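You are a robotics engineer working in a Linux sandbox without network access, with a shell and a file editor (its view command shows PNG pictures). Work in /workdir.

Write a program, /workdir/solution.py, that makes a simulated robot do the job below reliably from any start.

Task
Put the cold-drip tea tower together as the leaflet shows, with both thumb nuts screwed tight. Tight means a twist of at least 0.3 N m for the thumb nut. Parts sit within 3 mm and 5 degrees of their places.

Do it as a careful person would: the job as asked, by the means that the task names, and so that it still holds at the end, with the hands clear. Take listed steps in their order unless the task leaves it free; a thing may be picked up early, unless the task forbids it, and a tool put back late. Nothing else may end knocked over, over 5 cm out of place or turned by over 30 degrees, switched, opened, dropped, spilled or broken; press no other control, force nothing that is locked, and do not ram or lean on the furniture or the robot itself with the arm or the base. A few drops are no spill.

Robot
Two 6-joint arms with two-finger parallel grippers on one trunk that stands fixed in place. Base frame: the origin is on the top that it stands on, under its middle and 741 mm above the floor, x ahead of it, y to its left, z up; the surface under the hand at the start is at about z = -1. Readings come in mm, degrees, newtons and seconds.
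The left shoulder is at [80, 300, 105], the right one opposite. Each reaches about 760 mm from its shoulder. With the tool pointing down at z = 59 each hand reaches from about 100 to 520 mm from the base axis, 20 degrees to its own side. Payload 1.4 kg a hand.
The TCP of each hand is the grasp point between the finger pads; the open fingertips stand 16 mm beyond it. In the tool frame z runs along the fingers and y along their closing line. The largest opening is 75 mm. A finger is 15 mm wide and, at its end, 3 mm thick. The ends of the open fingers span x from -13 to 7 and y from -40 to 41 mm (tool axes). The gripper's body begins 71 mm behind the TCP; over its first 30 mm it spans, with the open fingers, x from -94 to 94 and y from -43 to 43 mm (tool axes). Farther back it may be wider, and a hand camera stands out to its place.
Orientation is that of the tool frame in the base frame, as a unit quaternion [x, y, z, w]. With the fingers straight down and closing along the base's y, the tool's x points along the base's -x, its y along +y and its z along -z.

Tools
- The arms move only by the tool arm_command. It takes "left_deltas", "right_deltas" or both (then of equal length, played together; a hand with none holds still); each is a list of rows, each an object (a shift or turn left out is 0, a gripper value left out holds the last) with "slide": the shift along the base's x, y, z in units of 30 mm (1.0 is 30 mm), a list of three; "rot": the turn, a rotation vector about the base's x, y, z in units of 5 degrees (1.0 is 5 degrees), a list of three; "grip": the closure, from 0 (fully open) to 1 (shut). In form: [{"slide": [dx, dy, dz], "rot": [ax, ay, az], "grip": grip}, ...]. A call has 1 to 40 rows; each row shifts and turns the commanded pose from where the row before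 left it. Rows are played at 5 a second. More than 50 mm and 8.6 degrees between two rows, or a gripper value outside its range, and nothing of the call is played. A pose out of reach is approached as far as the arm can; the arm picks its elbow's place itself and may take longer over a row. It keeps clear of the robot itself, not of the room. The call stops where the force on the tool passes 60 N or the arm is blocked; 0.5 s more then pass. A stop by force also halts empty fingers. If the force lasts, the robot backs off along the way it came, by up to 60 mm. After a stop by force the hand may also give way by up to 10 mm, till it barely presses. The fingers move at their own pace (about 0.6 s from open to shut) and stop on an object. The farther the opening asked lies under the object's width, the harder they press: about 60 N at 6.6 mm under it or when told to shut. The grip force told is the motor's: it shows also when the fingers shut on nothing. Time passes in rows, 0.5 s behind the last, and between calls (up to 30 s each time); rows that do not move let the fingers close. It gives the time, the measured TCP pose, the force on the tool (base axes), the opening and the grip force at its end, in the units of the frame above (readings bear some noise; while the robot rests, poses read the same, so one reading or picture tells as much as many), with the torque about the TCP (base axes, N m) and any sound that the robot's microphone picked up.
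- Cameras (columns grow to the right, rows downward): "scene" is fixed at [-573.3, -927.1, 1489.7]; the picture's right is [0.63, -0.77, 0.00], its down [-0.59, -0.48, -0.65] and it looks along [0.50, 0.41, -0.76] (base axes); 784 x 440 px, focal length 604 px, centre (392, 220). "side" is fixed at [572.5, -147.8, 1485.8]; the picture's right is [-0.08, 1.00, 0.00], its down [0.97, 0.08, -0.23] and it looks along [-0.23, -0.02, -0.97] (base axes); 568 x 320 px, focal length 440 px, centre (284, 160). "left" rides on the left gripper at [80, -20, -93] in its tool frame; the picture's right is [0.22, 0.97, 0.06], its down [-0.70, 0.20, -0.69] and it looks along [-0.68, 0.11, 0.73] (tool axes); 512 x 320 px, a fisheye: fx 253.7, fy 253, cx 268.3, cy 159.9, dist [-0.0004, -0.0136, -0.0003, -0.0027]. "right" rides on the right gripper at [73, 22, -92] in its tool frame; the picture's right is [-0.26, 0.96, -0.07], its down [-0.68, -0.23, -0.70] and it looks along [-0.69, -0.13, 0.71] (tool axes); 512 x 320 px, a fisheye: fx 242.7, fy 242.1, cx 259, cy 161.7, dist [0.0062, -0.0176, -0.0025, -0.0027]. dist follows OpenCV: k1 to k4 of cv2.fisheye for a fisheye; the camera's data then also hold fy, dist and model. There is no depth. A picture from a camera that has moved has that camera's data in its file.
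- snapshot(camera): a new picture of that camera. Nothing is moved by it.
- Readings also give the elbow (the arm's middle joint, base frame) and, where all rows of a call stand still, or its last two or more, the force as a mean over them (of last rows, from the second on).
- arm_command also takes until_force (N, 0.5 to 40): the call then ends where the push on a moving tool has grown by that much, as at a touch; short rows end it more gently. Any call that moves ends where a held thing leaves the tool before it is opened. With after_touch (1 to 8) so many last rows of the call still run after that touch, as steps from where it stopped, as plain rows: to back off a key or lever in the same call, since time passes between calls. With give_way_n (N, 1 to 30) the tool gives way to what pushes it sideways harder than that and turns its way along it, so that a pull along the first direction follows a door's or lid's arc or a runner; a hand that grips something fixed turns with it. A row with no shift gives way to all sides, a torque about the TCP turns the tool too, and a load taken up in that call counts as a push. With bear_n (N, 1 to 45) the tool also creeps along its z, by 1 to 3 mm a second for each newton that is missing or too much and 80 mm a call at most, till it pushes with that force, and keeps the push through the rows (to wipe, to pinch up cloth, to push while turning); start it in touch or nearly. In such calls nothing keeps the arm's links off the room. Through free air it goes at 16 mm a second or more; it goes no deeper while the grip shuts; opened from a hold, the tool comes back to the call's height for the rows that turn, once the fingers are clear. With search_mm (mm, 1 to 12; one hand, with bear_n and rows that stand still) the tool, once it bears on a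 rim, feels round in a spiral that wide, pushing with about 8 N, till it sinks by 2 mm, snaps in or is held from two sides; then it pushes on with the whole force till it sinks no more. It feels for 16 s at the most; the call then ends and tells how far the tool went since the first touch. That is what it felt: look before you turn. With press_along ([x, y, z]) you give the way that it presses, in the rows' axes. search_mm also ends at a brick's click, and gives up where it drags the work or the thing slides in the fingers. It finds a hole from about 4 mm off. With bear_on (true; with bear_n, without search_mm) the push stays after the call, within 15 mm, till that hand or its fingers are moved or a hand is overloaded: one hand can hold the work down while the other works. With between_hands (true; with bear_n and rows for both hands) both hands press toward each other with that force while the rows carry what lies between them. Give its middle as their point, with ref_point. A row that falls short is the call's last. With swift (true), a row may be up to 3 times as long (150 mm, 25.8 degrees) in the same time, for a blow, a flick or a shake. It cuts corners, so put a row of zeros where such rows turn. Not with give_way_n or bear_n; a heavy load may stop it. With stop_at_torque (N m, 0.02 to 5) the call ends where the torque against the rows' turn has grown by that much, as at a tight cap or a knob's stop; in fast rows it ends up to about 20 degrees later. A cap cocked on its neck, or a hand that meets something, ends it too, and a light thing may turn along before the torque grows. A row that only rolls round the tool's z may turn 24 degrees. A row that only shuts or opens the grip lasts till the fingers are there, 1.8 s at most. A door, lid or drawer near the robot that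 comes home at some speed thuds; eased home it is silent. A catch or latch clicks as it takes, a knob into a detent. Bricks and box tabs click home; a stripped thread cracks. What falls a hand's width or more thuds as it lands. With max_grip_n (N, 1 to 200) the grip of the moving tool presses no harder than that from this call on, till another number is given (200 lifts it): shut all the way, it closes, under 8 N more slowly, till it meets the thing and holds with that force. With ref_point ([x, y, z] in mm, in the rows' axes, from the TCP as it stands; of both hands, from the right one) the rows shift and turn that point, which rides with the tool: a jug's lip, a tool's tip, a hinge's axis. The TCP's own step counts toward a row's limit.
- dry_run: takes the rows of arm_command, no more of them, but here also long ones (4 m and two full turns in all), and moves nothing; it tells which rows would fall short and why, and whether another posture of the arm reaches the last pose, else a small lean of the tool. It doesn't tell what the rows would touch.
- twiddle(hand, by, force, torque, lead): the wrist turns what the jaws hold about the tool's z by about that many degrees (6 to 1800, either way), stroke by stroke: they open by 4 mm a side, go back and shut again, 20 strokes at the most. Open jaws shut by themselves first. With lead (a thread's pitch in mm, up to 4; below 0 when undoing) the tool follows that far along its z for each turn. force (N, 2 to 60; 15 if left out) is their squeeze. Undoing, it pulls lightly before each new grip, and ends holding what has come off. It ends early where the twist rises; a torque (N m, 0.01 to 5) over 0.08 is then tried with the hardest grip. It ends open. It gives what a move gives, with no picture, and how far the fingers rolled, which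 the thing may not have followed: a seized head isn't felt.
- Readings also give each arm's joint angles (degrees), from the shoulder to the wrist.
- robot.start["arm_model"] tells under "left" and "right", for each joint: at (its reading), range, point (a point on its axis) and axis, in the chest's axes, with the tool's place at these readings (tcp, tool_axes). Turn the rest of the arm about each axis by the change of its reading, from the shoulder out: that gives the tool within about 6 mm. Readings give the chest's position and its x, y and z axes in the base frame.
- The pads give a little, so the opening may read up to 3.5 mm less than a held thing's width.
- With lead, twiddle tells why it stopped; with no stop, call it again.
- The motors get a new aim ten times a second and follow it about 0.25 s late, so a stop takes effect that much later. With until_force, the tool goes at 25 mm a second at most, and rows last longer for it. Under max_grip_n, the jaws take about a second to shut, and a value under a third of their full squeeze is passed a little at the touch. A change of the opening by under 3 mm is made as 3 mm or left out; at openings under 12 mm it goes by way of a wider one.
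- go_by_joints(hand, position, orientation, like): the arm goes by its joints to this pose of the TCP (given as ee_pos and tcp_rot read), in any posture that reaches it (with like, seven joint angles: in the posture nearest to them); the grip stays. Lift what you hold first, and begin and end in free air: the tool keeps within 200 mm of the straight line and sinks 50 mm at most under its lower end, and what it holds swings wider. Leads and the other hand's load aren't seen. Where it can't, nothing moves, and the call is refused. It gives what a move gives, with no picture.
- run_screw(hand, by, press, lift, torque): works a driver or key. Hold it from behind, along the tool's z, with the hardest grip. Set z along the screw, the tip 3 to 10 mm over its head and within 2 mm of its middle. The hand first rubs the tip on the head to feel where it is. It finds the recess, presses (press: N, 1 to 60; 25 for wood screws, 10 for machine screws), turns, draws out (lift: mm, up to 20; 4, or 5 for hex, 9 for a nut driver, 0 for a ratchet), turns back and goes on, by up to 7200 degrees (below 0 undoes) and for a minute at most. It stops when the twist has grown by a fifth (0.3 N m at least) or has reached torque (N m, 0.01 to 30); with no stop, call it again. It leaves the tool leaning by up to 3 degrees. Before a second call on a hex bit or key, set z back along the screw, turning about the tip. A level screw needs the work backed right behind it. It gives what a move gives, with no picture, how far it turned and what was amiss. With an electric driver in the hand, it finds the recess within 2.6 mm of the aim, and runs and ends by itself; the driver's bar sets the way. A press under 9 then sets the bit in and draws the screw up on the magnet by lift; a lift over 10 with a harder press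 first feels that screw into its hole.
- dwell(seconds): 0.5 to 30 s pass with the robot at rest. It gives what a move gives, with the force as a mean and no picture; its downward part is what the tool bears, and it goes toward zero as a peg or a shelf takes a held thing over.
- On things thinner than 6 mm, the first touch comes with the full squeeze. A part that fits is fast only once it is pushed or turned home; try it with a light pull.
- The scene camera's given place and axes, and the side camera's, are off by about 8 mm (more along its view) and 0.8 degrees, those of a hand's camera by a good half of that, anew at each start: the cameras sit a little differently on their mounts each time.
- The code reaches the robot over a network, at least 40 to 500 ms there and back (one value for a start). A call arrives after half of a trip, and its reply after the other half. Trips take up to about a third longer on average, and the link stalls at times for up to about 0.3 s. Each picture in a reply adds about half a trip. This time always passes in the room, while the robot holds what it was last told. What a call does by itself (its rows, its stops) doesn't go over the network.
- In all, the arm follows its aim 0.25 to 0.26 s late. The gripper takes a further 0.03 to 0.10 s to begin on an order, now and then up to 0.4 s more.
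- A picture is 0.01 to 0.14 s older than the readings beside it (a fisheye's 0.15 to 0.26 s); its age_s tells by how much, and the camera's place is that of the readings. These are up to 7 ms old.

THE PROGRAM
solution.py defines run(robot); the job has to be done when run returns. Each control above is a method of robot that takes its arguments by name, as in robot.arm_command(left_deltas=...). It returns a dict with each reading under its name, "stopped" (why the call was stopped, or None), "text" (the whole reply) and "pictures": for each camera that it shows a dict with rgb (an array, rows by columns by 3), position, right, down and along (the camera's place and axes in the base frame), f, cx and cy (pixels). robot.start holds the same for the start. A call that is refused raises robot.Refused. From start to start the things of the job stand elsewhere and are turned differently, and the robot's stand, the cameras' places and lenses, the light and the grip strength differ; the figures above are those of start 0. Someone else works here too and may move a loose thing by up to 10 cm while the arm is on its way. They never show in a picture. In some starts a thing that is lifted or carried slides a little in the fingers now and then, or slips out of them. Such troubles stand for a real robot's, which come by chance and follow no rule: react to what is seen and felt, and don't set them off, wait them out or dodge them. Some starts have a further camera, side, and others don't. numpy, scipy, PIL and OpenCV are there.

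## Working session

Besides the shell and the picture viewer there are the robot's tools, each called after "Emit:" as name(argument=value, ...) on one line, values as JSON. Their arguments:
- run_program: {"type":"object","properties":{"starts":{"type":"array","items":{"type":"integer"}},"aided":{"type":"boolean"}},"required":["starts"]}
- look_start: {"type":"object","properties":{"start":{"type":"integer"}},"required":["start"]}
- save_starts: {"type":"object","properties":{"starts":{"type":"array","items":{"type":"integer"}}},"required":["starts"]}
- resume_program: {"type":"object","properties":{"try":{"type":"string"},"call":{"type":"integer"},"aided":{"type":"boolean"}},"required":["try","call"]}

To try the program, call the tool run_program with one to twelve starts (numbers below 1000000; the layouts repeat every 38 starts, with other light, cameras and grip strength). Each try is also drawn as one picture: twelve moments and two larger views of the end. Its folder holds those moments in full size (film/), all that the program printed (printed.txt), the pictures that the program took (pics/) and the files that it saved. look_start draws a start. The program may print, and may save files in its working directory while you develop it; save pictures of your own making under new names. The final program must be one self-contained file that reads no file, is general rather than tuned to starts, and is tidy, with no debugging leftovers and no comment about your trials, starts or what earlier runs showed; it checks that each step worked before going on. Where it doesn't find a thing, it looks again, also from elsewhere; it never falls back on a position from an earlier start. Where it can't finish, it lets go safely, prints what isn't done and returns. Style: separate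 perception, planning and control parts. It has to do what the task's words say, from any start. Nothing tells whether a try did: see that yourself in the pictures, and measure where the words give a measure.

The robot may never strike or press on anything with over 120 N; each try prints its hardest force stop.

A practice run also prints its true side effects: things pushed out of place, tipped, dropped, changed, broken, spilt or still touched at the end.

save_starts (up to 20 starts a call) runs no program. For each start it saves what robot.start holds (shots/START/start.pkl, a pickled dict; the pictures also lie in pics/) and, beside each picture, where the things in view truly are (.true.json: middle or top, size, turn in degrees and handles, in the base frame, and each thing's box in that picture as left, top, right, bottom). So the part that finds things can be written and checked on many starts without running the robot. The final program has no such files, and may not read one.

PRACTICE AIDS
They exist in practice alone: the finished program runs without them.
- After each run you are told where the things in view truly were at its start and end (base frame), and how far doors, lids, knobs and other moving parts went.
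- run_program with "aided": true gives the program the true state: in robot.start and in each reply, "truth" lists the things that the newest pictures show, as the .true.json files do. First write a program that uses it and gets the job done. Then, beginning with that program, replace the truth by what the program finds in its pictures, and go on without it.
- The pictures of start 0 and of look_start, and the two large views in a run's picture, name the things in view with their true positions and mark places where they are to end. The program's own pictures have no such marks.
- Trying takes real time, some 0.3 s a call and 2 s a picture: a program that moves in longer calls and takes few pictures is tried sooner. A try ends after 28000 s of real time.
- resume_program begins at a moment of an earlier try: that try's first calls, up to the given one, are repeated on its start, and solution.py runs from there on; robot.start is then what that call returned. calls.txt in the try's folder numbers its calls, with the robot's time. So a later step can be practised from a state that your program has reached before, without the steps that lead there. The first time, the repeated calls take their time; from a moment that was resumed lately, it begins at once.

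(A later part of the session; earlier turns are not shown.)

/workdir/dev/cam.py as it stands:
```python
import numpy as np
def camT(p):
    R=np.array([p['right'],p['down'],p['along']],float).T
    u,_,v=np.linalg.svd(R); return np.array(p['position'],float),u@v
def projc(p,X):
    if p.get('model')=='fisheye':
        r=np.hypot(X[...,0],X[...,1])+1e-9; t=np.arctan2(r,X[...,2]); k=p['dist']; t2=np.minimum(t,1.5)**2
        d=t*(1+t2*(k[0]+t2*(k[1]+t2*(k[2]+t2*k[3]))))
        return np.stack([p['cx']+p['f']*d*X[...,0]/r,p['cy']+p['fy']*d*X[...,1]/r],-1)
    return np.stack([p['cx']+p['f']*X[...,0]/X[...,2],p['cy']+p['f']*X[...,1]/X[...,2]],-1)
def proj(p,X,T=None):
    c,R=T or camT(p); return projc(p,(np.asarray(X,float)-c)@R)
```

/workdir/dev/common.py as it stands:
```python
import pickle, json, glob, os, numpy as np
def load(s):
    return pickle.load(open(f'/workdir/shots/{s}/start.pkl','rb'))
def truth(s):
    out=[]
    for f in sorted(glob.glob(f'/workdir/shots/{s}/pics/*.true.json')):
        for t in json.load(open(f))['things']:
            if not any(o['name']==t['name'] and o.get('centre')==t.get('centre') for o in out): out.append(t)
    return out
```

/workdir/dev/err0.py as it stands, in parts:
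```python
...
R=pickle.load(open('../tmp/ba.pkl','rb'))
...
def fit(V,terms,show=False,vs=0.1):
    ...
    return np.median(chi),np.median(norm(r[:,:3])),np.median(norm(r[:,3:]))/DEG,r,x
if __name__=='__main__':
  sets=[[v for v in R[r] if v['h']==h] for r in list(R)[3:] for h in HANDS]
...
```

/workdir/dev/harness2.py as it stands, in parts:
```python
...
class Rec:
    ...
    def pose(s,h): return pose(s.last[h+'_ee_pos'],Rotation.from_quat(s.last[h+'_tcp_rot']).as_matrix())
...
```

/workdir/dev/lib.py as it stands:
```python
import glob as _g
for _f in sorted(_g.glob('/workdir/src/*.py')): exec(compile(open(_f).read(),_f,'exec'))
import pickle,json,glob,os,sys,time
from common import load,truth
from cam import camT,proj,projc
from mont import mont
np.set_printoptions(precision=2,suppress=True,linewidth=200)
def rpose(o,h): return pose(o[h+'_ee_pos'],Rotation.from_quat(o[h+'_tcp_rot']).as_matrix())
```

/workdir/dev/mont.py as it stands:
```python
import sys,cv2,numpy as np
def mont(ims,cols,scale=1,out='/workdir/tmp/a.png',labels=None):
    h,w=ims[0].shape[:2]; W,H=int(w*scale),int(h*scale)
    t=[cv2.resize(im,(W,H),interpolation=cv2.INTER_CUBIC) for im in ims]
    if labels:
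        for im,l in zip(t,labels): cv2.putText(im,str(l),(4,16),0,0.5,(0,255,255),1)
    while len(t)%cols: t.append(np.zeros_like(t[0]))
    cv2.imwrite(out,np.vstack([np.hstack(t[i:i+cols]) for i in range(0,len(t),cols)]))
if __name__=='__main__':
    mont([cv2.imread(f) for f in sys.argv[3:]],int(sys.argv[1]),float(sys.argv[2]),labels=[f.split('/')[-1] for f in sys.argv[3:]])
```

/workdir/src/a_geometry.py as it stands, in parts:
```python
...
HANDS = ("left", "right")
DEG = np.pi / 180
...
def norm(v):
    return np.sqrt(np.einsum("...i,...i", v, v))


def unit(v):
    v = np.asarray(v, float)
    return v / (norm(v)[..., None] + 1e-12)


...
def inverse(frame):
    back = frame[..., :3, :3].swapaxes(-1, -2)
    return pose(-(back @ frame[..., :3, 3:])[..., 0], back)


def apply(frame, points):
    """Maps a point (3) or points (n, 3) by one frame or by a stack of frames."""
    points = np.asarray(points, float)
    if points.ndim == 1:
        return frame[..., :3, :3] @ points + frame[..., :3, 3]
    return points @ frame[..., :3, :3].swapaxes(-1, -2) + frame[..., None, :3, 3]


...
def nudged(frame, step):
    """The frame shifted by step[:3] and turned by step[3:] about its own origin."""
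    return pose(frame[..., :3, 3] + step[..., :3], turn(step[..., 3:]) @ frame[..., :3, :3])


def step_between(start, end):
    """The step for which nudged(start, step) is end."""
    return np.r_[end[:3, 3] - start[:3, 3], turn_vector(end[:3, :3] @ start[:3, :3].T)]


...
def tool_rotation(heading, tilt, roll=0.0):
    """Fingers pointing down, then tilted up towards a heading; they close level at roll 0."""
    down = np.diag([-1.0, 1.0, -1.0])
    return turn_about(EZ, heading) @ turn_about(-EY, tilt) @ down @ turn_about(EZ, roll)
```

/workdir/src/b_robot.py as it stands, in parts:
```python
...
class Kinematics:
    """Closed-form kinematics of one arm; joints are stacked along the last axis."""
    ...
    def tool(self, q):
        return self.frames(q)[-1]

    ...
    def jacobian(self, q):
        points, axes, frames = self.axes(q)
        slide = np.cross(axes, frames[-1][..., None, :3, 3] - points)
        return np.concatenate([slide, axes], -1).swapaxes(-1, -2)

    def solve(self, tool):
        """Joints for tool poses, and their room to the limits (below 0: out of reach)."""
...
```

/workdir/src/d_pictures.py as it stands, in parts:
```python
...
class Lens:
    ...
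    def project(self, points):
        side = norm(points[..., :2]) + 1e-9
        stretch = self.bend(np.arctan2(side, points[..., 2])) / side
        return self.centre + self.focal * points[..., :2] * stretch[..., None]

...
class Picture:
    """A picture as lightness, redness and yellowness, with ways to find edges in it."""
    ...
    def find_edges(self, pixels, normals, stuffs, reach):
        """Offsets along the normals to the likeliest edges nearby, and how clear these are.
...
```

```bash
cd /workdir/dev && cat > fr2.py <<'E'
from lib import *
k=Kinematics('left');q0=k.solve(pose((420,300,260),tool_rotation(0.3,40*DEG)))[0]
for f in sorted(glob.glob('../runs/*/D.pkl'))[-2:][:int(sys.argv[1])]:
    print(f);E=[]
    for tag,t,qc,q,F,M in pickle.load(open(f,'rb')):
        e=step_between(k.tool(qc+q0),k.tool(q+q0)); tau=k.jacobian(q+q0).T@np.r_[np.array(F)/1000,M]; E.append(np.r_[(q-qc)/DEG,tau])
        print('%-6s %5.1f %5.2f'%(tag,t,qc[0]/DEG),' '.join('%5.1f'%v for v in e[:3]),'|',' '.join('%5.2f'%v for v in e[3:]/DEG),'|',' '.join('%5.2f'%v for v in tau))
E
python3 fr2.py 1
```

```text
../runs/008_start10/D.pkl
go      12.8  0.00  -1.0  -1.0   0.3 | -0.01 -0.10 -0.30 |  0.40 -0.77 -0.81 -0.27 -0.21  0.06
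dwell   14.0  0.00  -1.0  -1.0   0.3 | -0.01 -0.10 -0.30 |  0.26 -0.48 -0.79 -0.45 -0.12  0.05
dwell   15.7  0.00  -1.0  -1.0   0.3 | -0.01 -0.10 -0.30 |  0.30 -0.27 -0.39 -0.19 -0.16  0.06
dwell   17.8  0.00  -1.0  -1.0   0.3 | -0.01 -0.10 -0.30 |  0.14 -0.38 -0.54 -0.25 -0.06  0.07
dwell   20.5  0.00  -1.0  -1.0   0.3 | -0.01 -0.10 -0.30 |  0.06 -0.86 -0.87 -0.27 -0.05  0.04
step    21.4  0.15  -0.1  -1.0  -0.1 |  0.10 -0.20 -0.06 |  0.01 -0.58 -1.33 -0.90 -0.08  0.05
step    22.3  0.30  -0.1  -0.2   0.7 |  0.03 -0.22  0.00 |  0.04  0.67  2.03  1.52  0.01  0.08
step    23.1  0.45   0.4   0.1   0.9 | -0.05 -0.46  0.16 | -0.36 -0.16  0.43  0.52  0.16 -0.00
step    24.0  0.60   0.1  -0.2   0.6 |  0.25 -0.17  0.12 |  0.09  1.17  2.16  1.31  0.04  0.04
step    24.9  0.75  -1.1  -0.3  -1.3 |  0.16 -0.04  0.18 | -0.40 -0.85 -1.72 -1.08  0.08 -0.05
step    25.8  0.90   0.3   0.3   0.1 |  0.22  0.10  0.16 |  0.23  0.75  1.83  1.26 -0.06  0.05
step    26.7  1.05  -0.4  -0.0  -0.5 |  0.29 -0.01  0.25 | -0.64 -0.77 -2.07 -1.46  0.17 -0.11
step    27.6  1.20  -0.0   0.4   0.1 |  0.09 -0.26  0.13 | -0.21 -0.66 -0.78 -0.30  0.01 -0.01
dwell   30.3  1.20  -0.0   0.5   0.1 |  0.09 -0.26  0.13 | -0.06 -0.35 -0.30 -0.03 -0.01  0.01
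step    31.3  1.05   0.2   0.6  -1.0 |  0.09  0.08  0.08 |  0.13  0.54  1.59  1.16  0.01  0.04
step    32.2  0.90  -0.3   0.3  -1.2 |  0.04  0.34 -0.13 | -0.17  0.09 -0.41 -0.49  0.08 -0.07
step    33.1  0.75  -0.1   0.4  -1.4 |  0.12  0.47 -0.30 |  0.19 -0.15 -0.90 -0.77 -0.07 -0.02
step    34.0  0.60  -0.6   0.1  -1.3 |  0.05  0.21 -0.18 |  0.36  0.07 -0.84 -0.87 -0.17  0.05
step    34.9  0.45   0.1  -0.3  -0.4 |  0.03  0.07 -0.27 |  0.42  0.60  1.63  1.19 -0.15  0.15
step    35.8  0.30  -0.8  -0.2  -1.2 |  0.15  0.21 -0.19 |  0.29 -0.15  0.26  0.40 -0.10  0.15
step    36.8  0.15  -0.9  -0.1  -1.4 |  0.01  0.41 -0.06 | -0.19  0.31  0.64  0.50  0.09  0.08
step    37.7  0.00  -1.3  -0.1  -2.3 | -0.01  0.64 -0.26 |  0.39  1.23  2.06  1.25 -0.07  0.05
step    38.5 -0.15  -1.5  -0.8  -1.2 | -0.06  0.27 -0.15 |  0.51  0.41  1.00  0.78 -0.18  0.12
step    39.4 -0.30  -1.1  -0.5  -1.7 | -0.01  0.51 -0.21 |  0.47  0.72  1.48  1.00 -0.14  0.14
step    40.3 -0.45  -0.3  -0.5  -1.8 | -0.07  0.21 -0.08 |  0.17 -0.82 -1.70 -1.09 -0.13  0.03
step    41.1 -0.60  -0.9  -1.0  -1.7 |  0.05  0.34 -0.24 |  0.14 -0.55 -1.38 -0.98 -0.06 -0.01
step    42.0 -0.75  -0.2  -0.7  -0.7 |  0.06  0.36 -0.09 |  0.59  1.14  1.58  0.80 -0.16  0.12
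step    42.9 -0.90  -0.9  -0.3  -2.0 |  0.23  0.61 -0.11 |  0.44  0.90  0.71  0.15 -0.12  0.06
dwell   45.6 -0.90  -0.9  -0.3  -2.0 |  0.23  0.61 -0.11 |  0.39  0.78  0.61  0.12 -0.12  0.09
step    46.5 -0.75  -0.3  -0.1   0.2 |  0.08 -0.05  0.03 | -0.06  0.56  1.45  1.07  0.10  0.03
step    47.3 -0.60  -0.4  -0.4  -0.8 |  0.21 -0.14  0.17 | -0.01 -0.61 -1.10 -0.68 -0.04 -0.05
step    48.2 -0.45   0.6   0.1   0.0 | -0.03 -0.15  0.28 |  0.19  0.86  2.25  1.62 -0.01  0.06
step    49.1 -0.30   0.1   0.1  -1.1 |  0.20  0.02  0.09 | -0.27 -0.75 -1.53 -1.01  0.04 -0.10
step    50.0 -0.15   0.0   0.3   0.6 |  0.31 -0.08  0.34 | -0.29 -0.27  0.19  0.42  0.11  0.02
step    50.9  0.00  -1.1   0.3  -1.0 |  0.28  0.06  0.18 | -0.10  0.81  1.40  0.82  0.11 -0.03
step    51.7  0.15  -0.2   0.2  -0.1 |  0.16 -0.08  0.09 |  0.20  1.29  2.14  1.20  0.02 -0.01
step    52.6  0.30   0.6   0.4   0.2 |  0.17 -0.20  0.29 | -0.02  1.11  2.23  1.41  0.10  0.02
step    53.5  0.45   0.2   0.5   0.2 | -0.01 -0.19 -0.06 | -0.23 -1.08 -1.60 -0.88 -0.02 -0.08
step    54.4  0.60  -0.0  -0.6   0.3 |  0.15 -0.29  0.08 | -0.02 -0.78 -1.34 -0.78 -0.01 -0.00
dwell   57.0  0.60  -0.2  -0.2  -0.0 |  0.15 -0.29  0.08 | -0.14 -0.37 -1.42 -1.13  0.03 -0.08
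ramp1   58.1  3.00   0.0  -0.0   1.3 |  0.24 -0.61  0.29 | -0.15 -0.94 -1.37 -0.70 -0.00 -0.14
dwell   59.8  3.00  -0.3   0.7   0.6 |  0.24 -0.61  0.29 | -0.29 -0.60 -0.73 -0.29  0.08 -0.08
ramp1   60.9  0.00  -1.1   1.0  -2.8 |  0.11  0.55 -0.23 |  0.23  0.14 -0.18 -0.24 -0.05  0.04
dwell   62.6  0.00  -1.2   1.0  -2.8 |  0.11  0.55 -0.23 |  0.38  0.82  0.74  0.23 -0.11  0.09
ramp2   63.8  3.00   0.9   0.4   1.3 |  0.34 -0.60  0.32 | -0.11 -0.49 -0.61 -0.22 -0.02 -0.06
dwell   65.5  3.00   0.9   0.4   1.3 |  0.34 -0.60  0.32 | -0.13 -0.79 -0.54  0.03 -0.03 -0.04
ramp2   66.8  0.00  -1.3   0.5  -2.4 |  0.04  0.54 -0.37 |  0.18  1.03  1.35  0.64  0.01  0.06
dwell   68.4  0.00  -1.3   0.4  -2.3 |  0.04  0.54 -0.37 |  0.17  0.63  0.67  0.27 -0.02  0.07
ramp4   70.1  3.00   0.3   0.1   1.0 |  0.14 -0.51  0.15 |  0.15  0.08  0.68  0.55 -0.05 -0.02
dwell   71.8  3.00   0.4   0.6   0.6 |  0.15 -0.37  0.04 | -0.27  0.40  0.90  0.58  0.18 -0.08
ramp4   73.5  0.00  -1.3  -0.2  -2.5 | -0.10  0.77 -0.42 | -0.10  0.55  0.50  0.18  0.08  0.03
dwell   75.1  0.00  -1.3  -0.2  -2.5 | -0.10  0.77 -0.42 |  0.22  0.53  0.39  0.06 -0.05  0.08
ramp8   77.6  3.00   0.7  -0.5   0.4 |  0.03 -0.27  0.01 |  0.22  1.00  2.40  1.58 -0.00  0.07
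dwell   79.3  3.00   0.6  -0.5   0.5 |  0.03 -0.27  0.01 |  0.10  0.88  1.82  1.14  0.02  0.05
ramp8   81.7  0.00  -0.7  -0.1  -1.1 | -0.09  0.41 -0.31 |  0.38  0.88  1.52  0.94 -0.08  0.11
dwell   83.4  0.00  -0.7  -0.1  -1.1 | -0.09  0.41 -0.31 |  0.64  0.42  1.12  0.84 -0.25  0.14
ramp16  87.5  3.00   1.1   0.1   2.0 |  0.19 -0.61  0.04 | -0.28 -0.59 -0.63 -0.27  0.08 -0.08
dwell   89.2  3.00   1.1   0.1   2.0 |  0.19 -0.61  0.04 |  0.20 -0.53 -0.43 -0.07 -0.14  0.01
ramp16  93.3  0.00  -0.8  -0.5  -1.1 |  0.27  0.46 -0.30 |  0.09 -0.31 -1.23 -1.00 -0.05  0.01
dwell   95.0  0.00  -0.8  -0.5  -1.1 |  0.27  0.46 -0.30 | -0.14 -0.57 -1.29 -0.89  0.01 -0.01
```

```bash
cd /workdir/dev && cat > fg0.py <<'E'
from err0 import *
out=[]
for run in list(R):
    L=pickle.load(open(f'../runs/{run}/log.pkl','rb'))
    for h in HANDS:
        V=[v for v in R[run] if v['h']==h]
        if len(V)<13: continue
        x=fit(V,['base','flex','play','dir'])[4]; M=nudged(V[0]['mount'],x[-12:-6])
        last=None; pics={}
        for name,kw,o in L:
            if 'left_ee_pos' in o: last=o
            if name=='snapshot' and kw['camera']==h: pics.setdefault(round(last[h+'_finger_gap'],1),[]).append(o['pictures'][h]['rgb'])
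        print(run,h,M[:3,3],{g:len(p) for g,p in pics.items()})
        out.append(dict(run=run,h=h,M=M,M0=V[0]['mount'],lens=V[0]['lens'],pics=pics))
pickle.dump(out,open('../tmp/fingers.pkl','wb'))
ims=[np.clip(255*(np.mean((np.array(o['pics'][75.0])/255.)**2.2,0))**(.6/2.2),0,255).astype(np.uint8)[...,::-1] for o in out]
mont(ims[4:10],2,1.5,labels=[str(o['M'][:3,3]) for o in out[4:10]])
E
python3 fg0.py
```

```text
006_start0 left [ 82.71 -17.48 -95.9 ] {75.0: 23}
006_start6 left [ 83.07 -17.82 -94.33] {75.1: 27}
006_start9 left [ 71.67 -10.82 -86.3 ] {74.9: 26}
006_start9 right [ 83.49  13.79 -95.37] {74.9: 17}
007_start5 left [ 70.08 -10.92 -86.92] {75.0: 28, 45.1: 1, 23.1: 1, 0.0: 1}
007_start5 right [ 88.41  15.63 -92.94] {75.0: 22, 45.1: 1, 23.1: 1, 0.0: 1}
007_start10 left [  84.88  -17.76 -103.89] {75.1: 24, 45.1: 1, 23.0: 1, 0.0: 1}
007_start10 right [ 88.48  15.94 -95.01] {75.1: 24, 45.1: 1, 23.0: 1, 0.0: 1}
007_start21 left [  90.99  -17.48 -104.16] {75.0: 29, 45.1: 1, 23.0: 1, 0.0: 1}
007_start21 right [ 75.29  21.22 -91.67] {75.0: 24, 45.1: 1, 23.0: 1, 0.0: 1}Traceback (most recent call last):
  File "/workdir/dev/fg0.py", line 16, in <module>
    ims=[np.clip(255*(np.mean((np.array(o['pics'][75.0])/255.)**2.2,0))**(.6/2.2),0,255).astype(np.uint8)[...,::-1] for o in out]
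                                        ~~~~~~~~~^^^^^^
KeyError: 75.0
```

View /workdir/tmp/a.png

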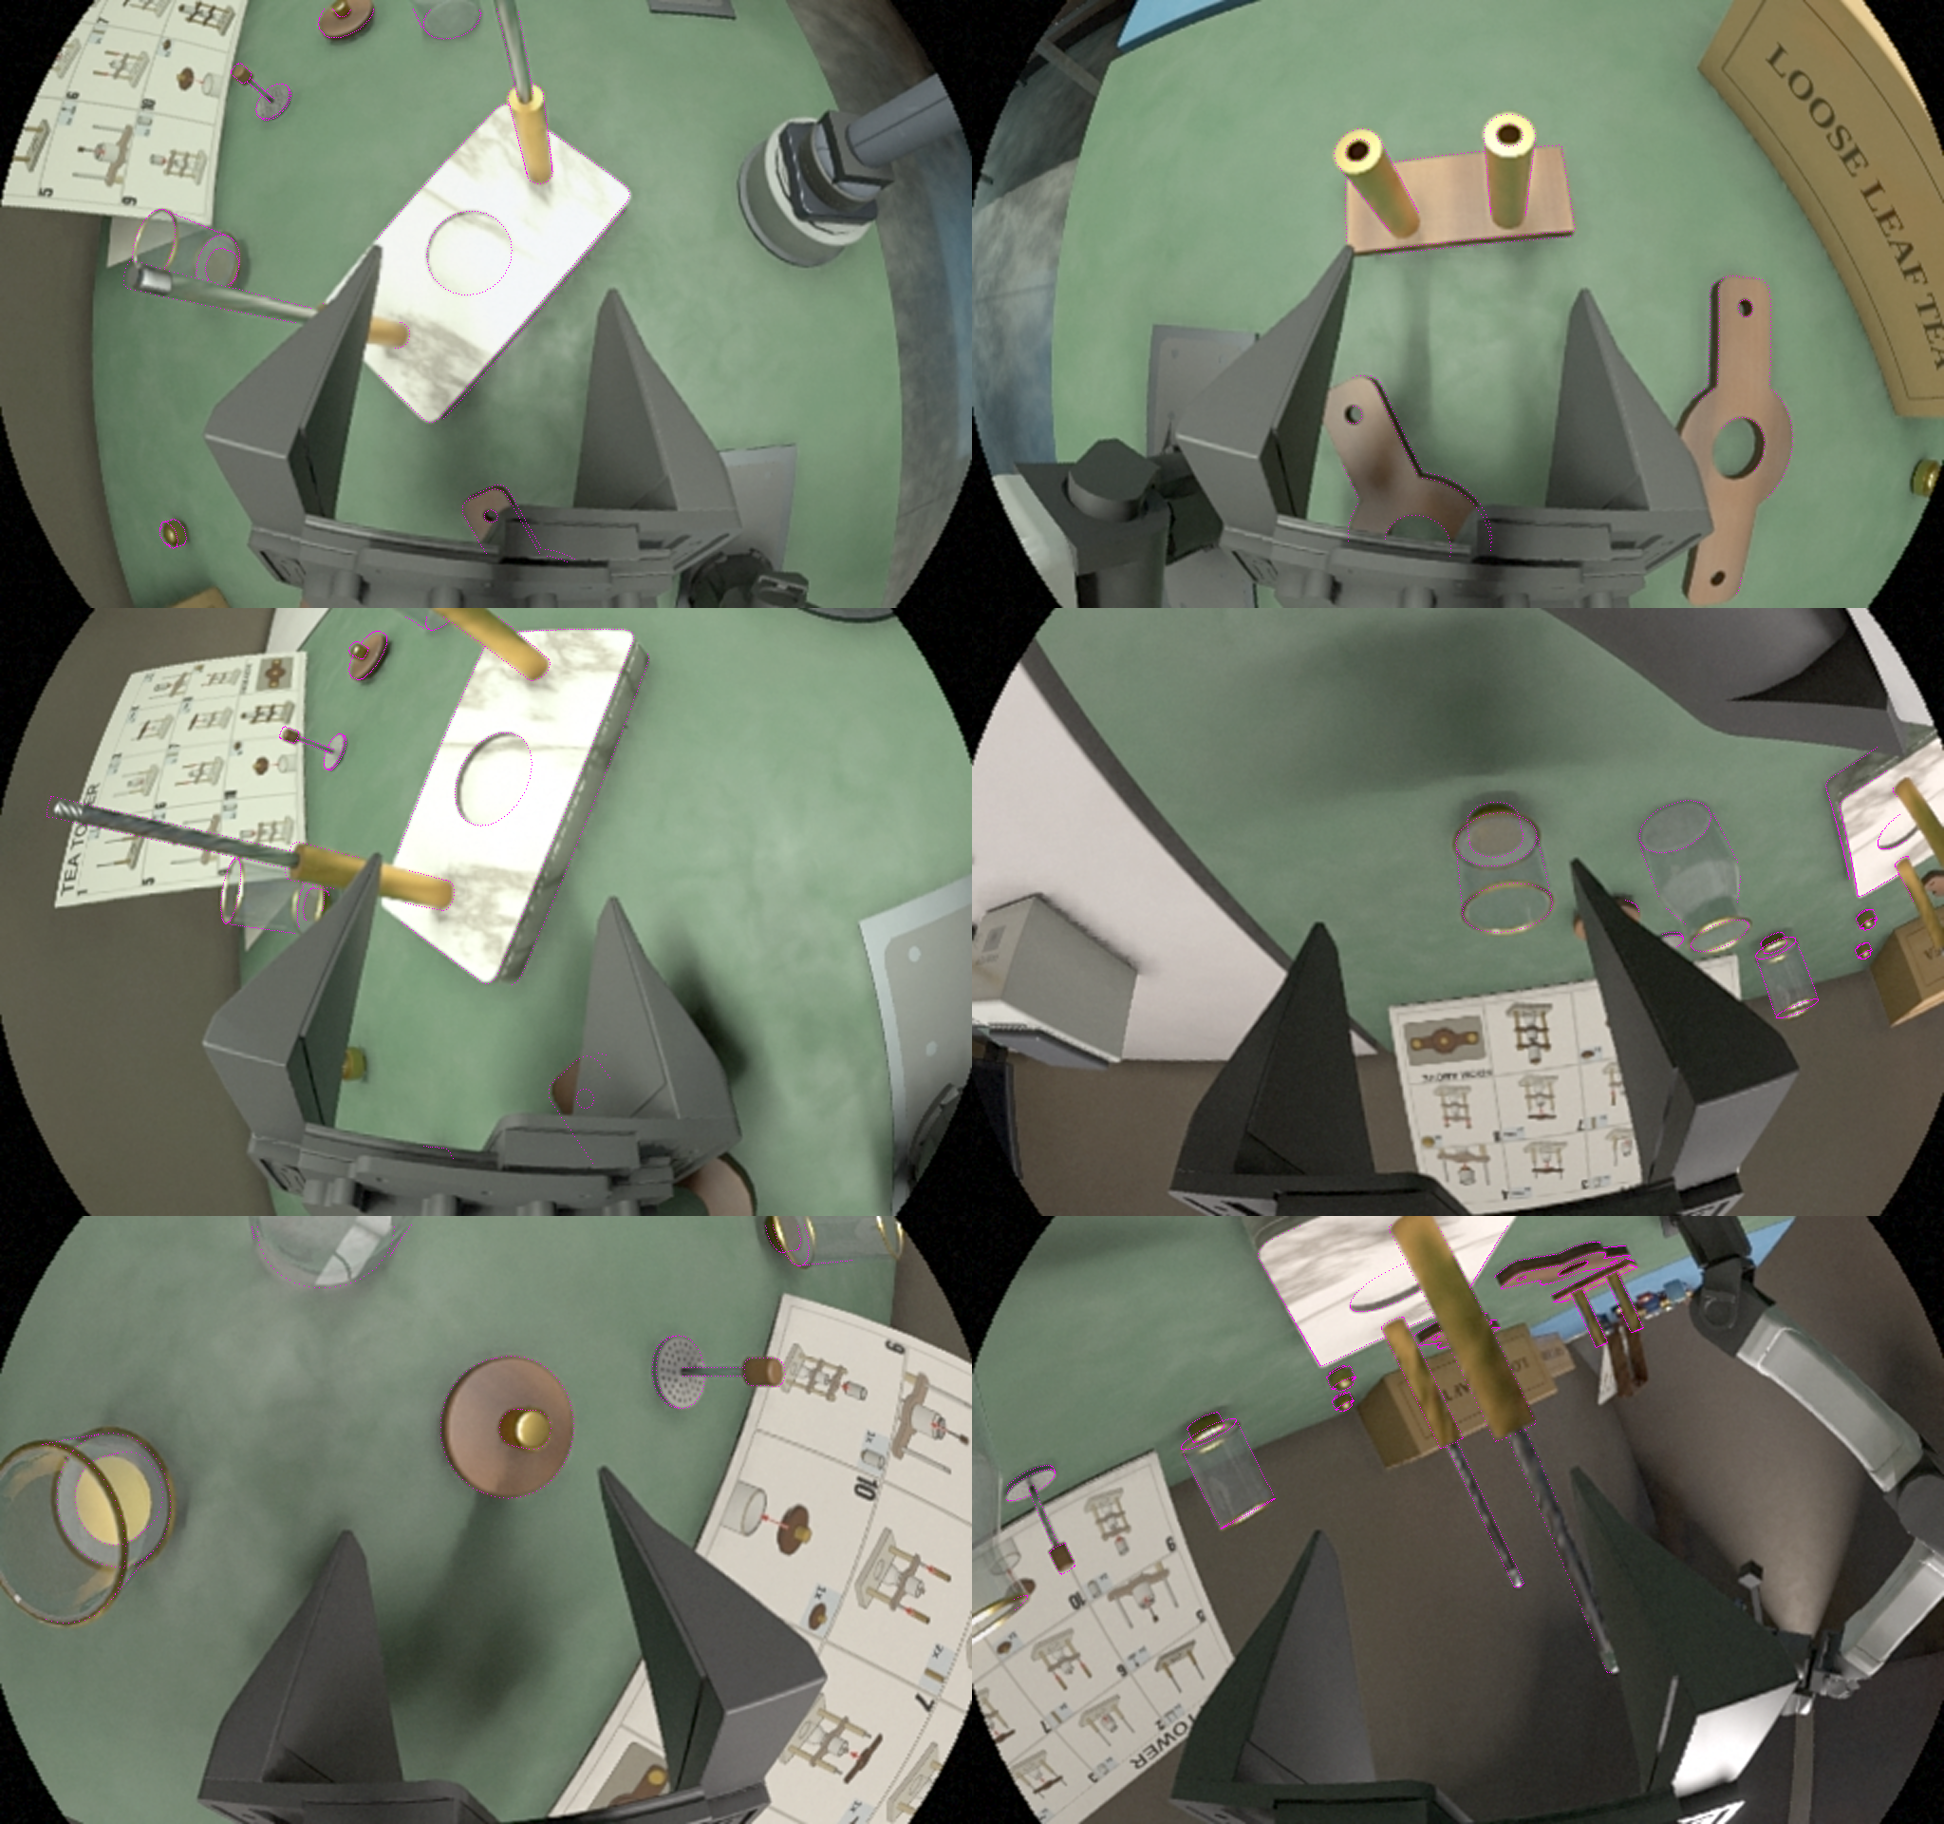

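```bash
cd /workdir/dev && cat > fg1.py <<'E'
from lib import *
from scipy.spatial import ConvexHull
out=pickle.load(open('../tmp/fingers.pkl','rb'))
def mean(p): return (255*np.mean((np.array(p)/255.)**2.2,0)**(1/2.2)).astype(np.uint8)
VERT=np.array([[2,0,16],[-3,0,16],[2,2,16],[-3,2,16],[10,0,-48],[10,20,-48],[-88,0,-68],[-88,20,-68],[5,0,-68],[5,20,-68.]])
def show(VERT,sel):
    ims=[];lab=[]
    for i,j in sel:
        o=out[i]; g=list(o['pics'])[j]; sc=2
        im=cv2.resize(np.clip(255*(mean(o['pics'][g])[...,::-1]/255.)**.55,0,255).astype(np.uint8),None,fx=sc,fy=sc,interpolation=cv2.INTER_CUBIC)
        for s in(1,-1):
            u=(o['lens'].project(apply(inverse(o['M']),(VERT+[0,g/2,0])*[1,s,1]))+.5)*sc-.5
            for n,p in enumerate(u): cv2.circle(im,tuple(np.round(p).astype(int)),2,(255,0,255),-1); cv2.putText(im,str(n),tuple(np.round(p+3).astype(int)),0,.4,(0,255,255))
        ims.append(im[150:,130:900]);lab.append('%s %s %g'%(o['h'],o['M'][:3,3],g))
    mont(ims,2,1,labels=lab)
if __name__=='__main__': show(VERT,[(8,0),(8,1),(8,2),(9,0)])
E
python3 fg1.py
```

```text
(no output)
```

View /workdir/tmp/a.png

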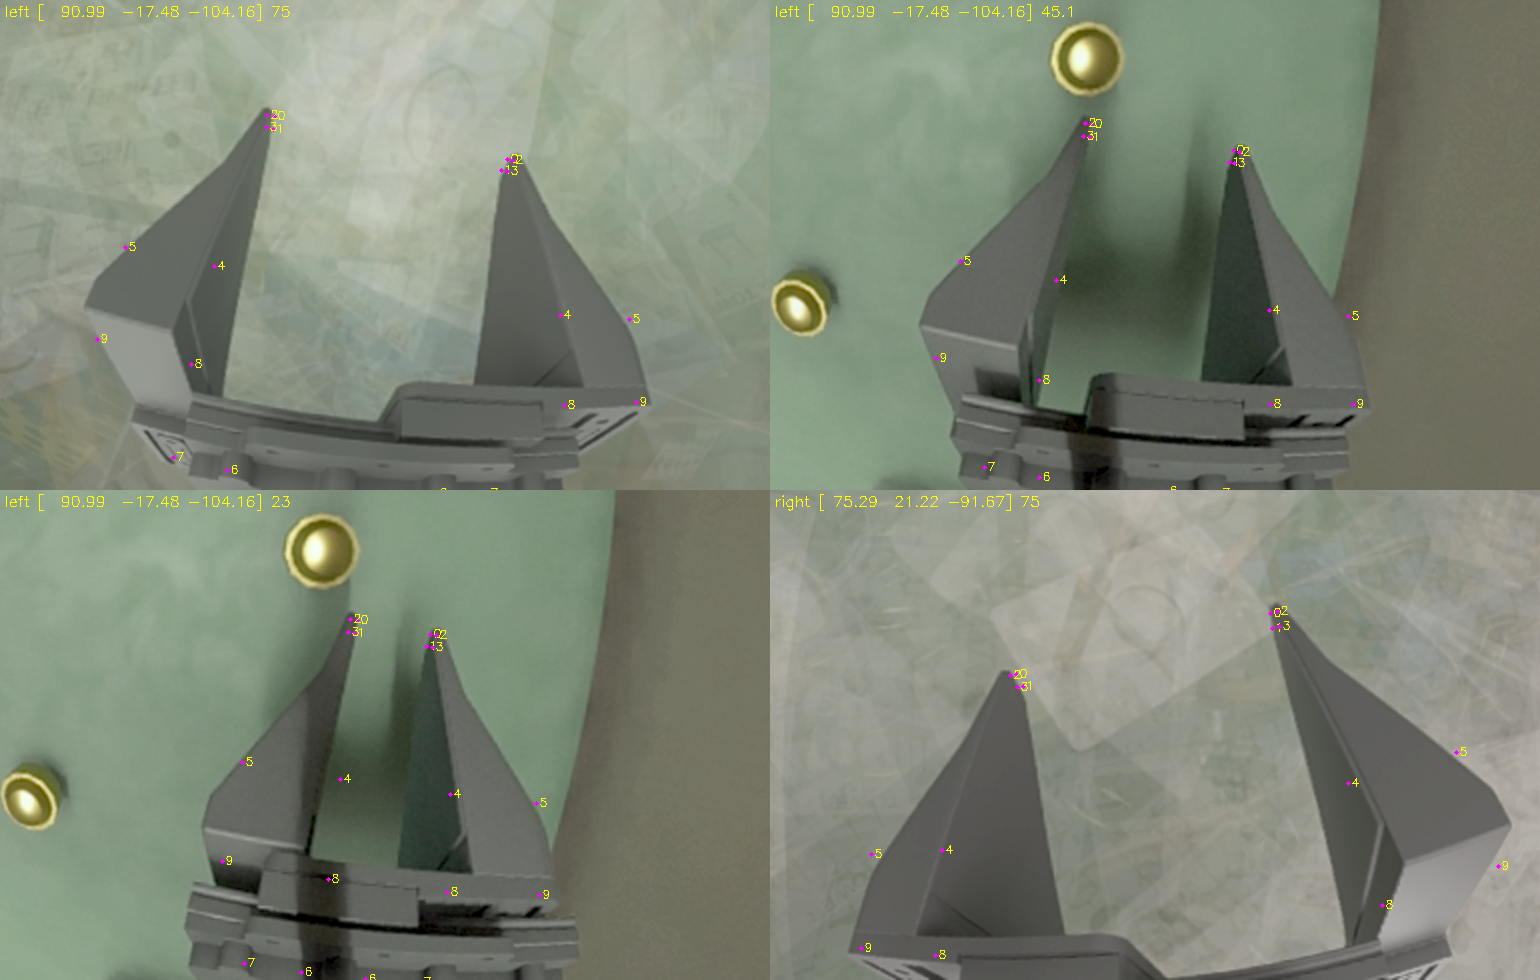

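```bash
cd /workdir/dev && cat > fg2.py <<'E'
from fg1 import *
V0=np.array([[-44,0,-62],[-3.5,0,16],[2.5,1.8,17],[7,5,-14],[13,20,-54],[14,20,-62.]])
SEG=[(0,1,.2,.97),(1,2,.3,.7),(2,3,.05,.95),(3,4,.05,.95),(4,5,.2,.8)]
def pts(V,g):
    P=[];T=[]
    for a,b,t0,t1 in SEG:
        n=max(3,int(norm(V0[a]-V0[b])/2)); t=np.linspace(t0,t1,n)[:,None]; P.append(V[a]+t*(V[b]-V[a])); T.append(np.tile(unit(V[b]-V[a]),(n,1)))
    P=np.concatenate(P)+[0,g/2,0];T=np.concatenate(T); return np.r_[P,P*[1,-1,1]],np.r_[T,T*[1,-1,1]]
D=[(i,g,Picture(mean(p))) for i,o in enumerate(out) for g,p in o['pics'].items() if g>20]
sg=np.r_[np.array([[5,.3,.01],[2,.3,2],[2,2,2],[4,4,4],[5,5,5],[5,5,1]]).ravel(),np.tile(np.r_[[.5]*3,[.1*DEG]*3],len(out))]; x=np.zeros(len(sg))
def uu(x):
    U=[];N=[]
    for i,g,pic in D:
        P,T=pts(V0+x[:18].reshape(6,3),g); B=inverse(nudged(out[i]['M'],x[18+6*i:24+6*i])); l=out[i]['lens']; u=l.project(apply(B,P)); U.append(u); N.append(unit(l.project(apply(B,P+.1*T))-u)[:,::-1]*[1,-1])
    return np.array(U),np.array(N)
for reach in(8,6,4,3,2,1.5,1.5):
    U,N=uu(x); off,cl=np.array([d[2].find_edges(u,n,np.zeros(len(u)),reach) for d,u,n in zip(D,U,N)]).transpose(1,0,2)
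    J=np.stack([((uu(x+e*sg*.01)[0]-U)*N).sum(-1).ravel()*100 for e in np.eye(len(x))],1); w=(cl/(1+(off/(reach/3))**2)).ravel()
    x=x+sg*np.linalg.solve(J.T@(J*w[:,None])+np.eye(len(x)),J.T@(w*off.ravel())-x/sg); print(reach,np.sqrt((w*off.ravel()**2).sum()/w.sum()))
print(V0+x[:18].reshape(6,3)); print(x[18:].reshape(-1,6)/[1,1,1,DEG,DEG,DEG]); print(np.median(off,0))
show(V0+x[:18].reshape(6,3),[(8,0),(5,1),(6,2),(9,0)])
E
python3 fg2.py
```

```text
8 2.5387630182995657
6 0.7448218482453827
4 0.4104065853186824
3 0.3420901734664318
2 0.28709989825243176
1.5 0.25770804407619075
1.5 0.2584311721912259
[[-72.13   3.05 -62.  ]
 [ -5.48  -0.55  14.92]
 [  6.39   1.82  19.22]
 [  6.55   7.59 -12.68]
 [  6.36  24.9  -53.92]
 [  1.99  26.97 -61.66]]
[[ 0.2  -0.15 -0.01  0.   -0.   -0.03]
 [ 0.36  0.19 -0.2  -0.08 -0.    0.01]
 [-0.33 -0.22  0.1  -0.02  0.01  0.02]
 [-0.33 -0.45 -0.41 -0.04 -0.04  0.06]
 [ 0.28 -0.14 -0.13 -0.06  0.01 -0.06]
 [-0.37  0.09 -0.34 -0.12 -0.05  0.08]
 [ 0.06  0.03 -0.63 -0.02 -0.05 -0.11]
 [-0.04  0.09  0.19 -0.18 -0.01  0.12]
 [ 0.02  0.22  0.28  0.01  0.02  0.  ]
 [ 0.5   0.08  0.33 -0.15  0.04  0.11]]
[-0.41 -0.14 -0.48 -0.31 -0.16 -0.28 -0.19 -0.26 -0.25 -0.16 -0.17 -0.18 -0.02 -0.02 -0.09 -0.02  0.    0.    0.03  0.13  0.1   0.15  0.07  0.12  0.19  0.15  0.16  0.19  0.19  0.28  0.25  0.29  0.28
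  0.32  0.3   0.22  0.16  0.02 -0.11 -0.28 -0.35 -0.51 -0.59  0.04  0.54  0.55  0.26 -0.57 -0.02  0.12  0.06  0.02  0.    0.04 -0.   -0.03 -0.01 -0.05 -0.05 -0.05 -0.04  0.01 -0.02  0.04  0.02  0.03
  0.03  0.09  0.1   0.14  0.13  0.12  0.14  0.2   0.2   0.22  0.16  0.22  0.25  0.13 -0.25 -0.91  0.23 -0.39 -0.32  0.09  0.16  0.24  0.11  0.07  0.04  0.08  0.06  0.15  0.16  0.21  0.12  0.09  0.11
  0.09  0.09  0.13  0.06  0.04 -0.01 -0.02  0.02 -0.   -0.   -0.01 -0.04 -0.08 -0.17 -0.14 -0.19 -0.23 -0.13 -0.21 -0.18 -0.21 -0.17 -0.04  0.07  0.15  0.39  0.4   0.52  0.64  0.85  0.34 -0.1  -0.21
  0.14  0.47 -0.02 -0.14 -0.09 -0.02 -0.03 -0.01 -0.05 -0.02  0.02  0.06  0.07  0.08  0.01  0.02  0.05  0.05  0.04  0.09  0.11  0.04  0.03  0.07  0.04 -0.04 -0.05  0.    0.01 -0.01  0.    0.05  0.05
  0.15  0.28  0.32 -0.51  0.08  0.28  0.14]
```

View /workdir/tmp/a.png

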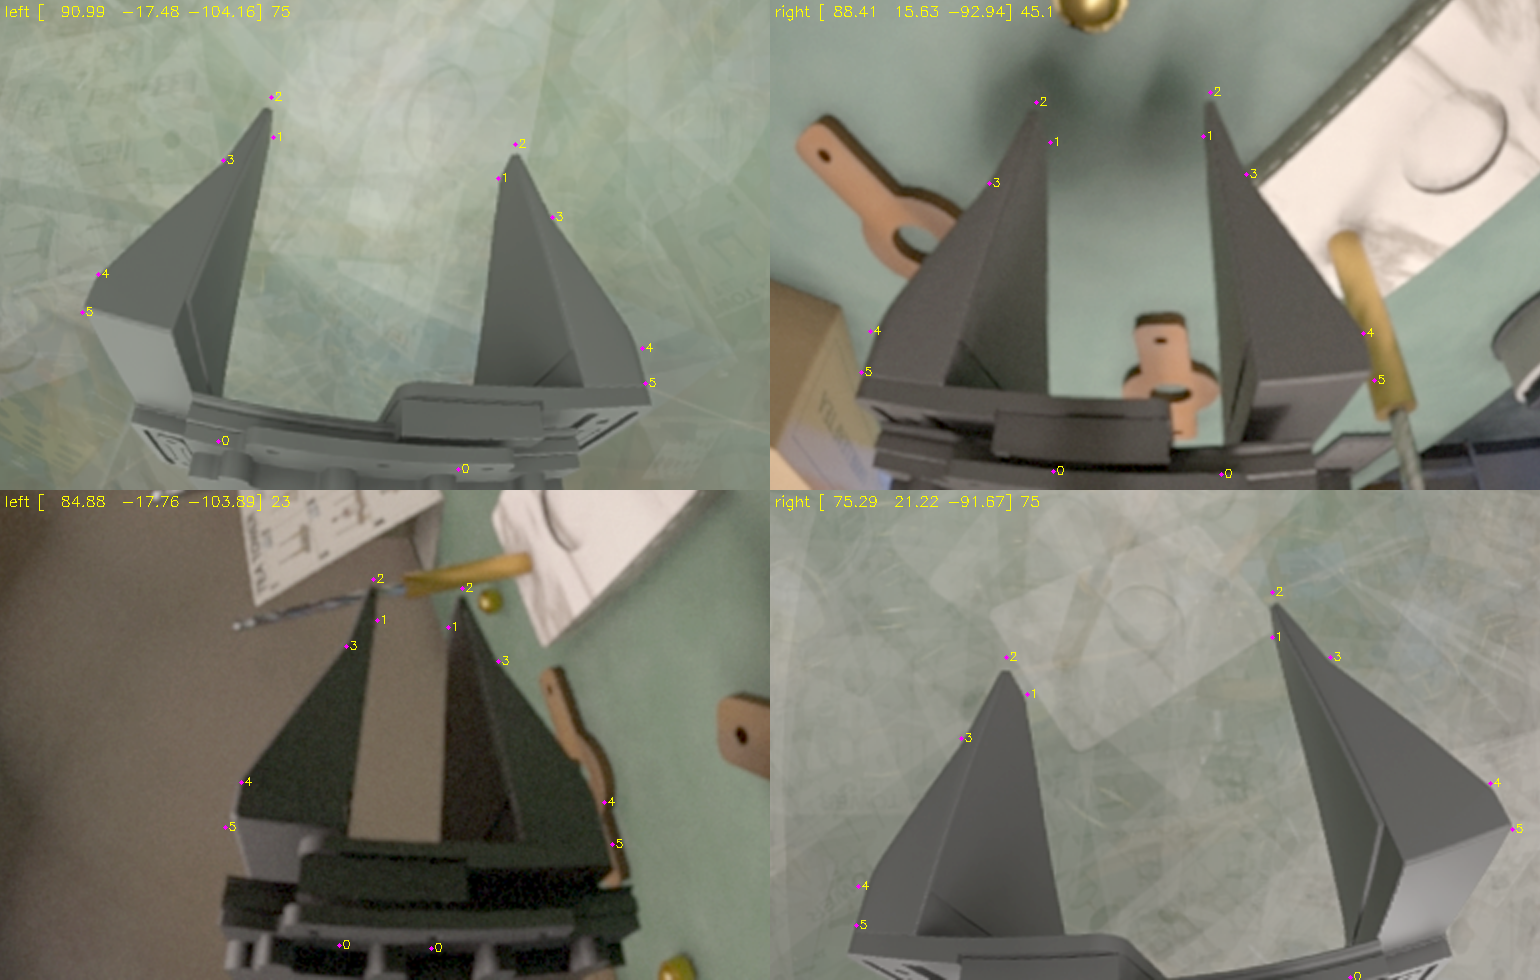

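```bash
cd /workdir/dev && python3 - <<'E'
s=open('fg2.py').read()
s=s.replace("V0=np.array([[-44,0,-62],[-3.5,0,16],[2.5,1.8,17],[7,5,-14],[13,20,-54],[14,20,-62.]])","V0=np.array([[-55,2,-43],[-25,.4,-7],[-5.5,-.4,15],[3,0,17],[4,2.5,17],[6.5,7.6,-12.7],[6.4,24.9,-54],[2,27,-61.7]])")
s=s.replace("SEG=[(0,1,.2,.97),(1,2,.3,.7),(2,3,.05,.95),(3,4,.05,.95),(4,5,.2,.8)]","SEG=[(0,1,0,.97),(1,2,.05,.9),(2,3,.3,.7),(3,4,.45,.55),(4,5,.1,.95),(5,6,.05,.95),(6,7,.2,.8)]")
s=s.replace("[[5,.3,.01],[2,.3,2],[2,2,2],[4,4,4],[5,5,5],[5,5,1]]","[[5,.5,.01],[3,.5,.01],[2,.3,2],[1,.3,.5],[1,.3,.5],[4,4,4],[5,5,5],[5,5,1]]").replace(':18]',':24]').replace('(6,3)','(8,3)').replace('18+6*i:24+6*i','24+6*i:30+6*i').replace('x[18:]','x[24:]').replace('(8,6,4,','(4,')
open('fg2.py','w').write(s)
E
python3 fg2.py
```

```text
4 0.6962571169331078
3 0.29410906327962094
2 0.23768547263323053
1.5 0.21272893979674012
1.5 0.21267120645060347
[[-57.6    2.67 -43.  ]
 [-25.18   0.41  -7.  ]
 [ -5.71  -0.44  13.63]
 [  3.79   0.12  16.38]
 [  5.99   2.57  16.71]
 [  6.33   7.58 -12.25]
 [  6.06  25.01 -53.55]
 [  1.39  27.13 -61.69]]
[[ 0.07 -0.16  0.14 -0.    0.01 -0.01]
 [ 0.26  0.23 -0.04 -0.13  0.01  0.06]
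 [-0.49 -0.18  0.3  -0.05  0.03  0.07]
 [-0.45 -0.46 -0.26 -0.03 -0.03  0.03]
 [ 0.18 -0.15  0.02 -0.09  0.01 -0.03]
 [-0.45  0.11 -0.2  -0.11 -0.05  0.07]
 [ 0.03 -0.02 -0.6  -0.07 -0.06 -0.07]
 [-0.09  0.11  0.33 -0.18 -0.01  0.1 ]
 [-0.06  0.24  0.47 -0.01  0.03  0.05]
 [ 0.38  0.1   0.53 -0.14  0.04  0.08]]
[-0.01  0.03  0.01 -0.08 -0.06 -0.08 -0.04 -0.05  0.01  0.04 -0.03 -0.04 -0.    0.04 -0.01  0.03  0.   -0.   -0.05  0.01  0.01 -0.06 -0.11 -0.    0.03  0.11  0.09  0.24  0.3   0.27  0.19  0.17  0.06
  0.01 -0.16 -0.14 -0.18  0.1   0.1   0.11  0.02  0.12  0.08  0.01 -0.05  0.05  0.03  0.01 -0.01 -0.01  0.02 -0.   -0.02  0.02  0.01 -0.01 -0.02 -0.03 -0.    0.   -0.02  0.04  0.    0.   -0.    0.05
  0.08  0.09  0.11  0.11  0.09  0.15  0.14  0.16  0.15  0.12  0.21  0.17  0.07 -0.3  -0.97  0.28 -0.54 -0.07  0.35 -0.08 -0.17 -0.2  -0.07  0.01 -0.03  0.02 -0.01  0.    0.03  0.03  0.14  0.06  0.09
  0.08  0.12  0.16  0.14  0.13  0.13  0.1   0.07  0.1   0.06  0.03 -0.   -0.11 -0.16 -0.17 -0.1  -0.09 -0.02  0.07  0.06  0.18  0.26  0.39  0.16  0.18  0.17  0.14  0.12  0.15  0.2   0.02 -0.05 -0.04
  0.02  0.   -0.02  0.   -0.04 -0.03  0.01  0.05  0.03  0.06  0.04 -0.02  0.04  0.04  0.07  0.04  0.07  0.06  0.05  0.05  0.05  0.06  0.03  0.   -0.03  0.01  0.01 -0.   -0.02 -0.    0.03  0.18  0.24
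  0.26 -0.61 -0.3   0.37 -0.09]
```

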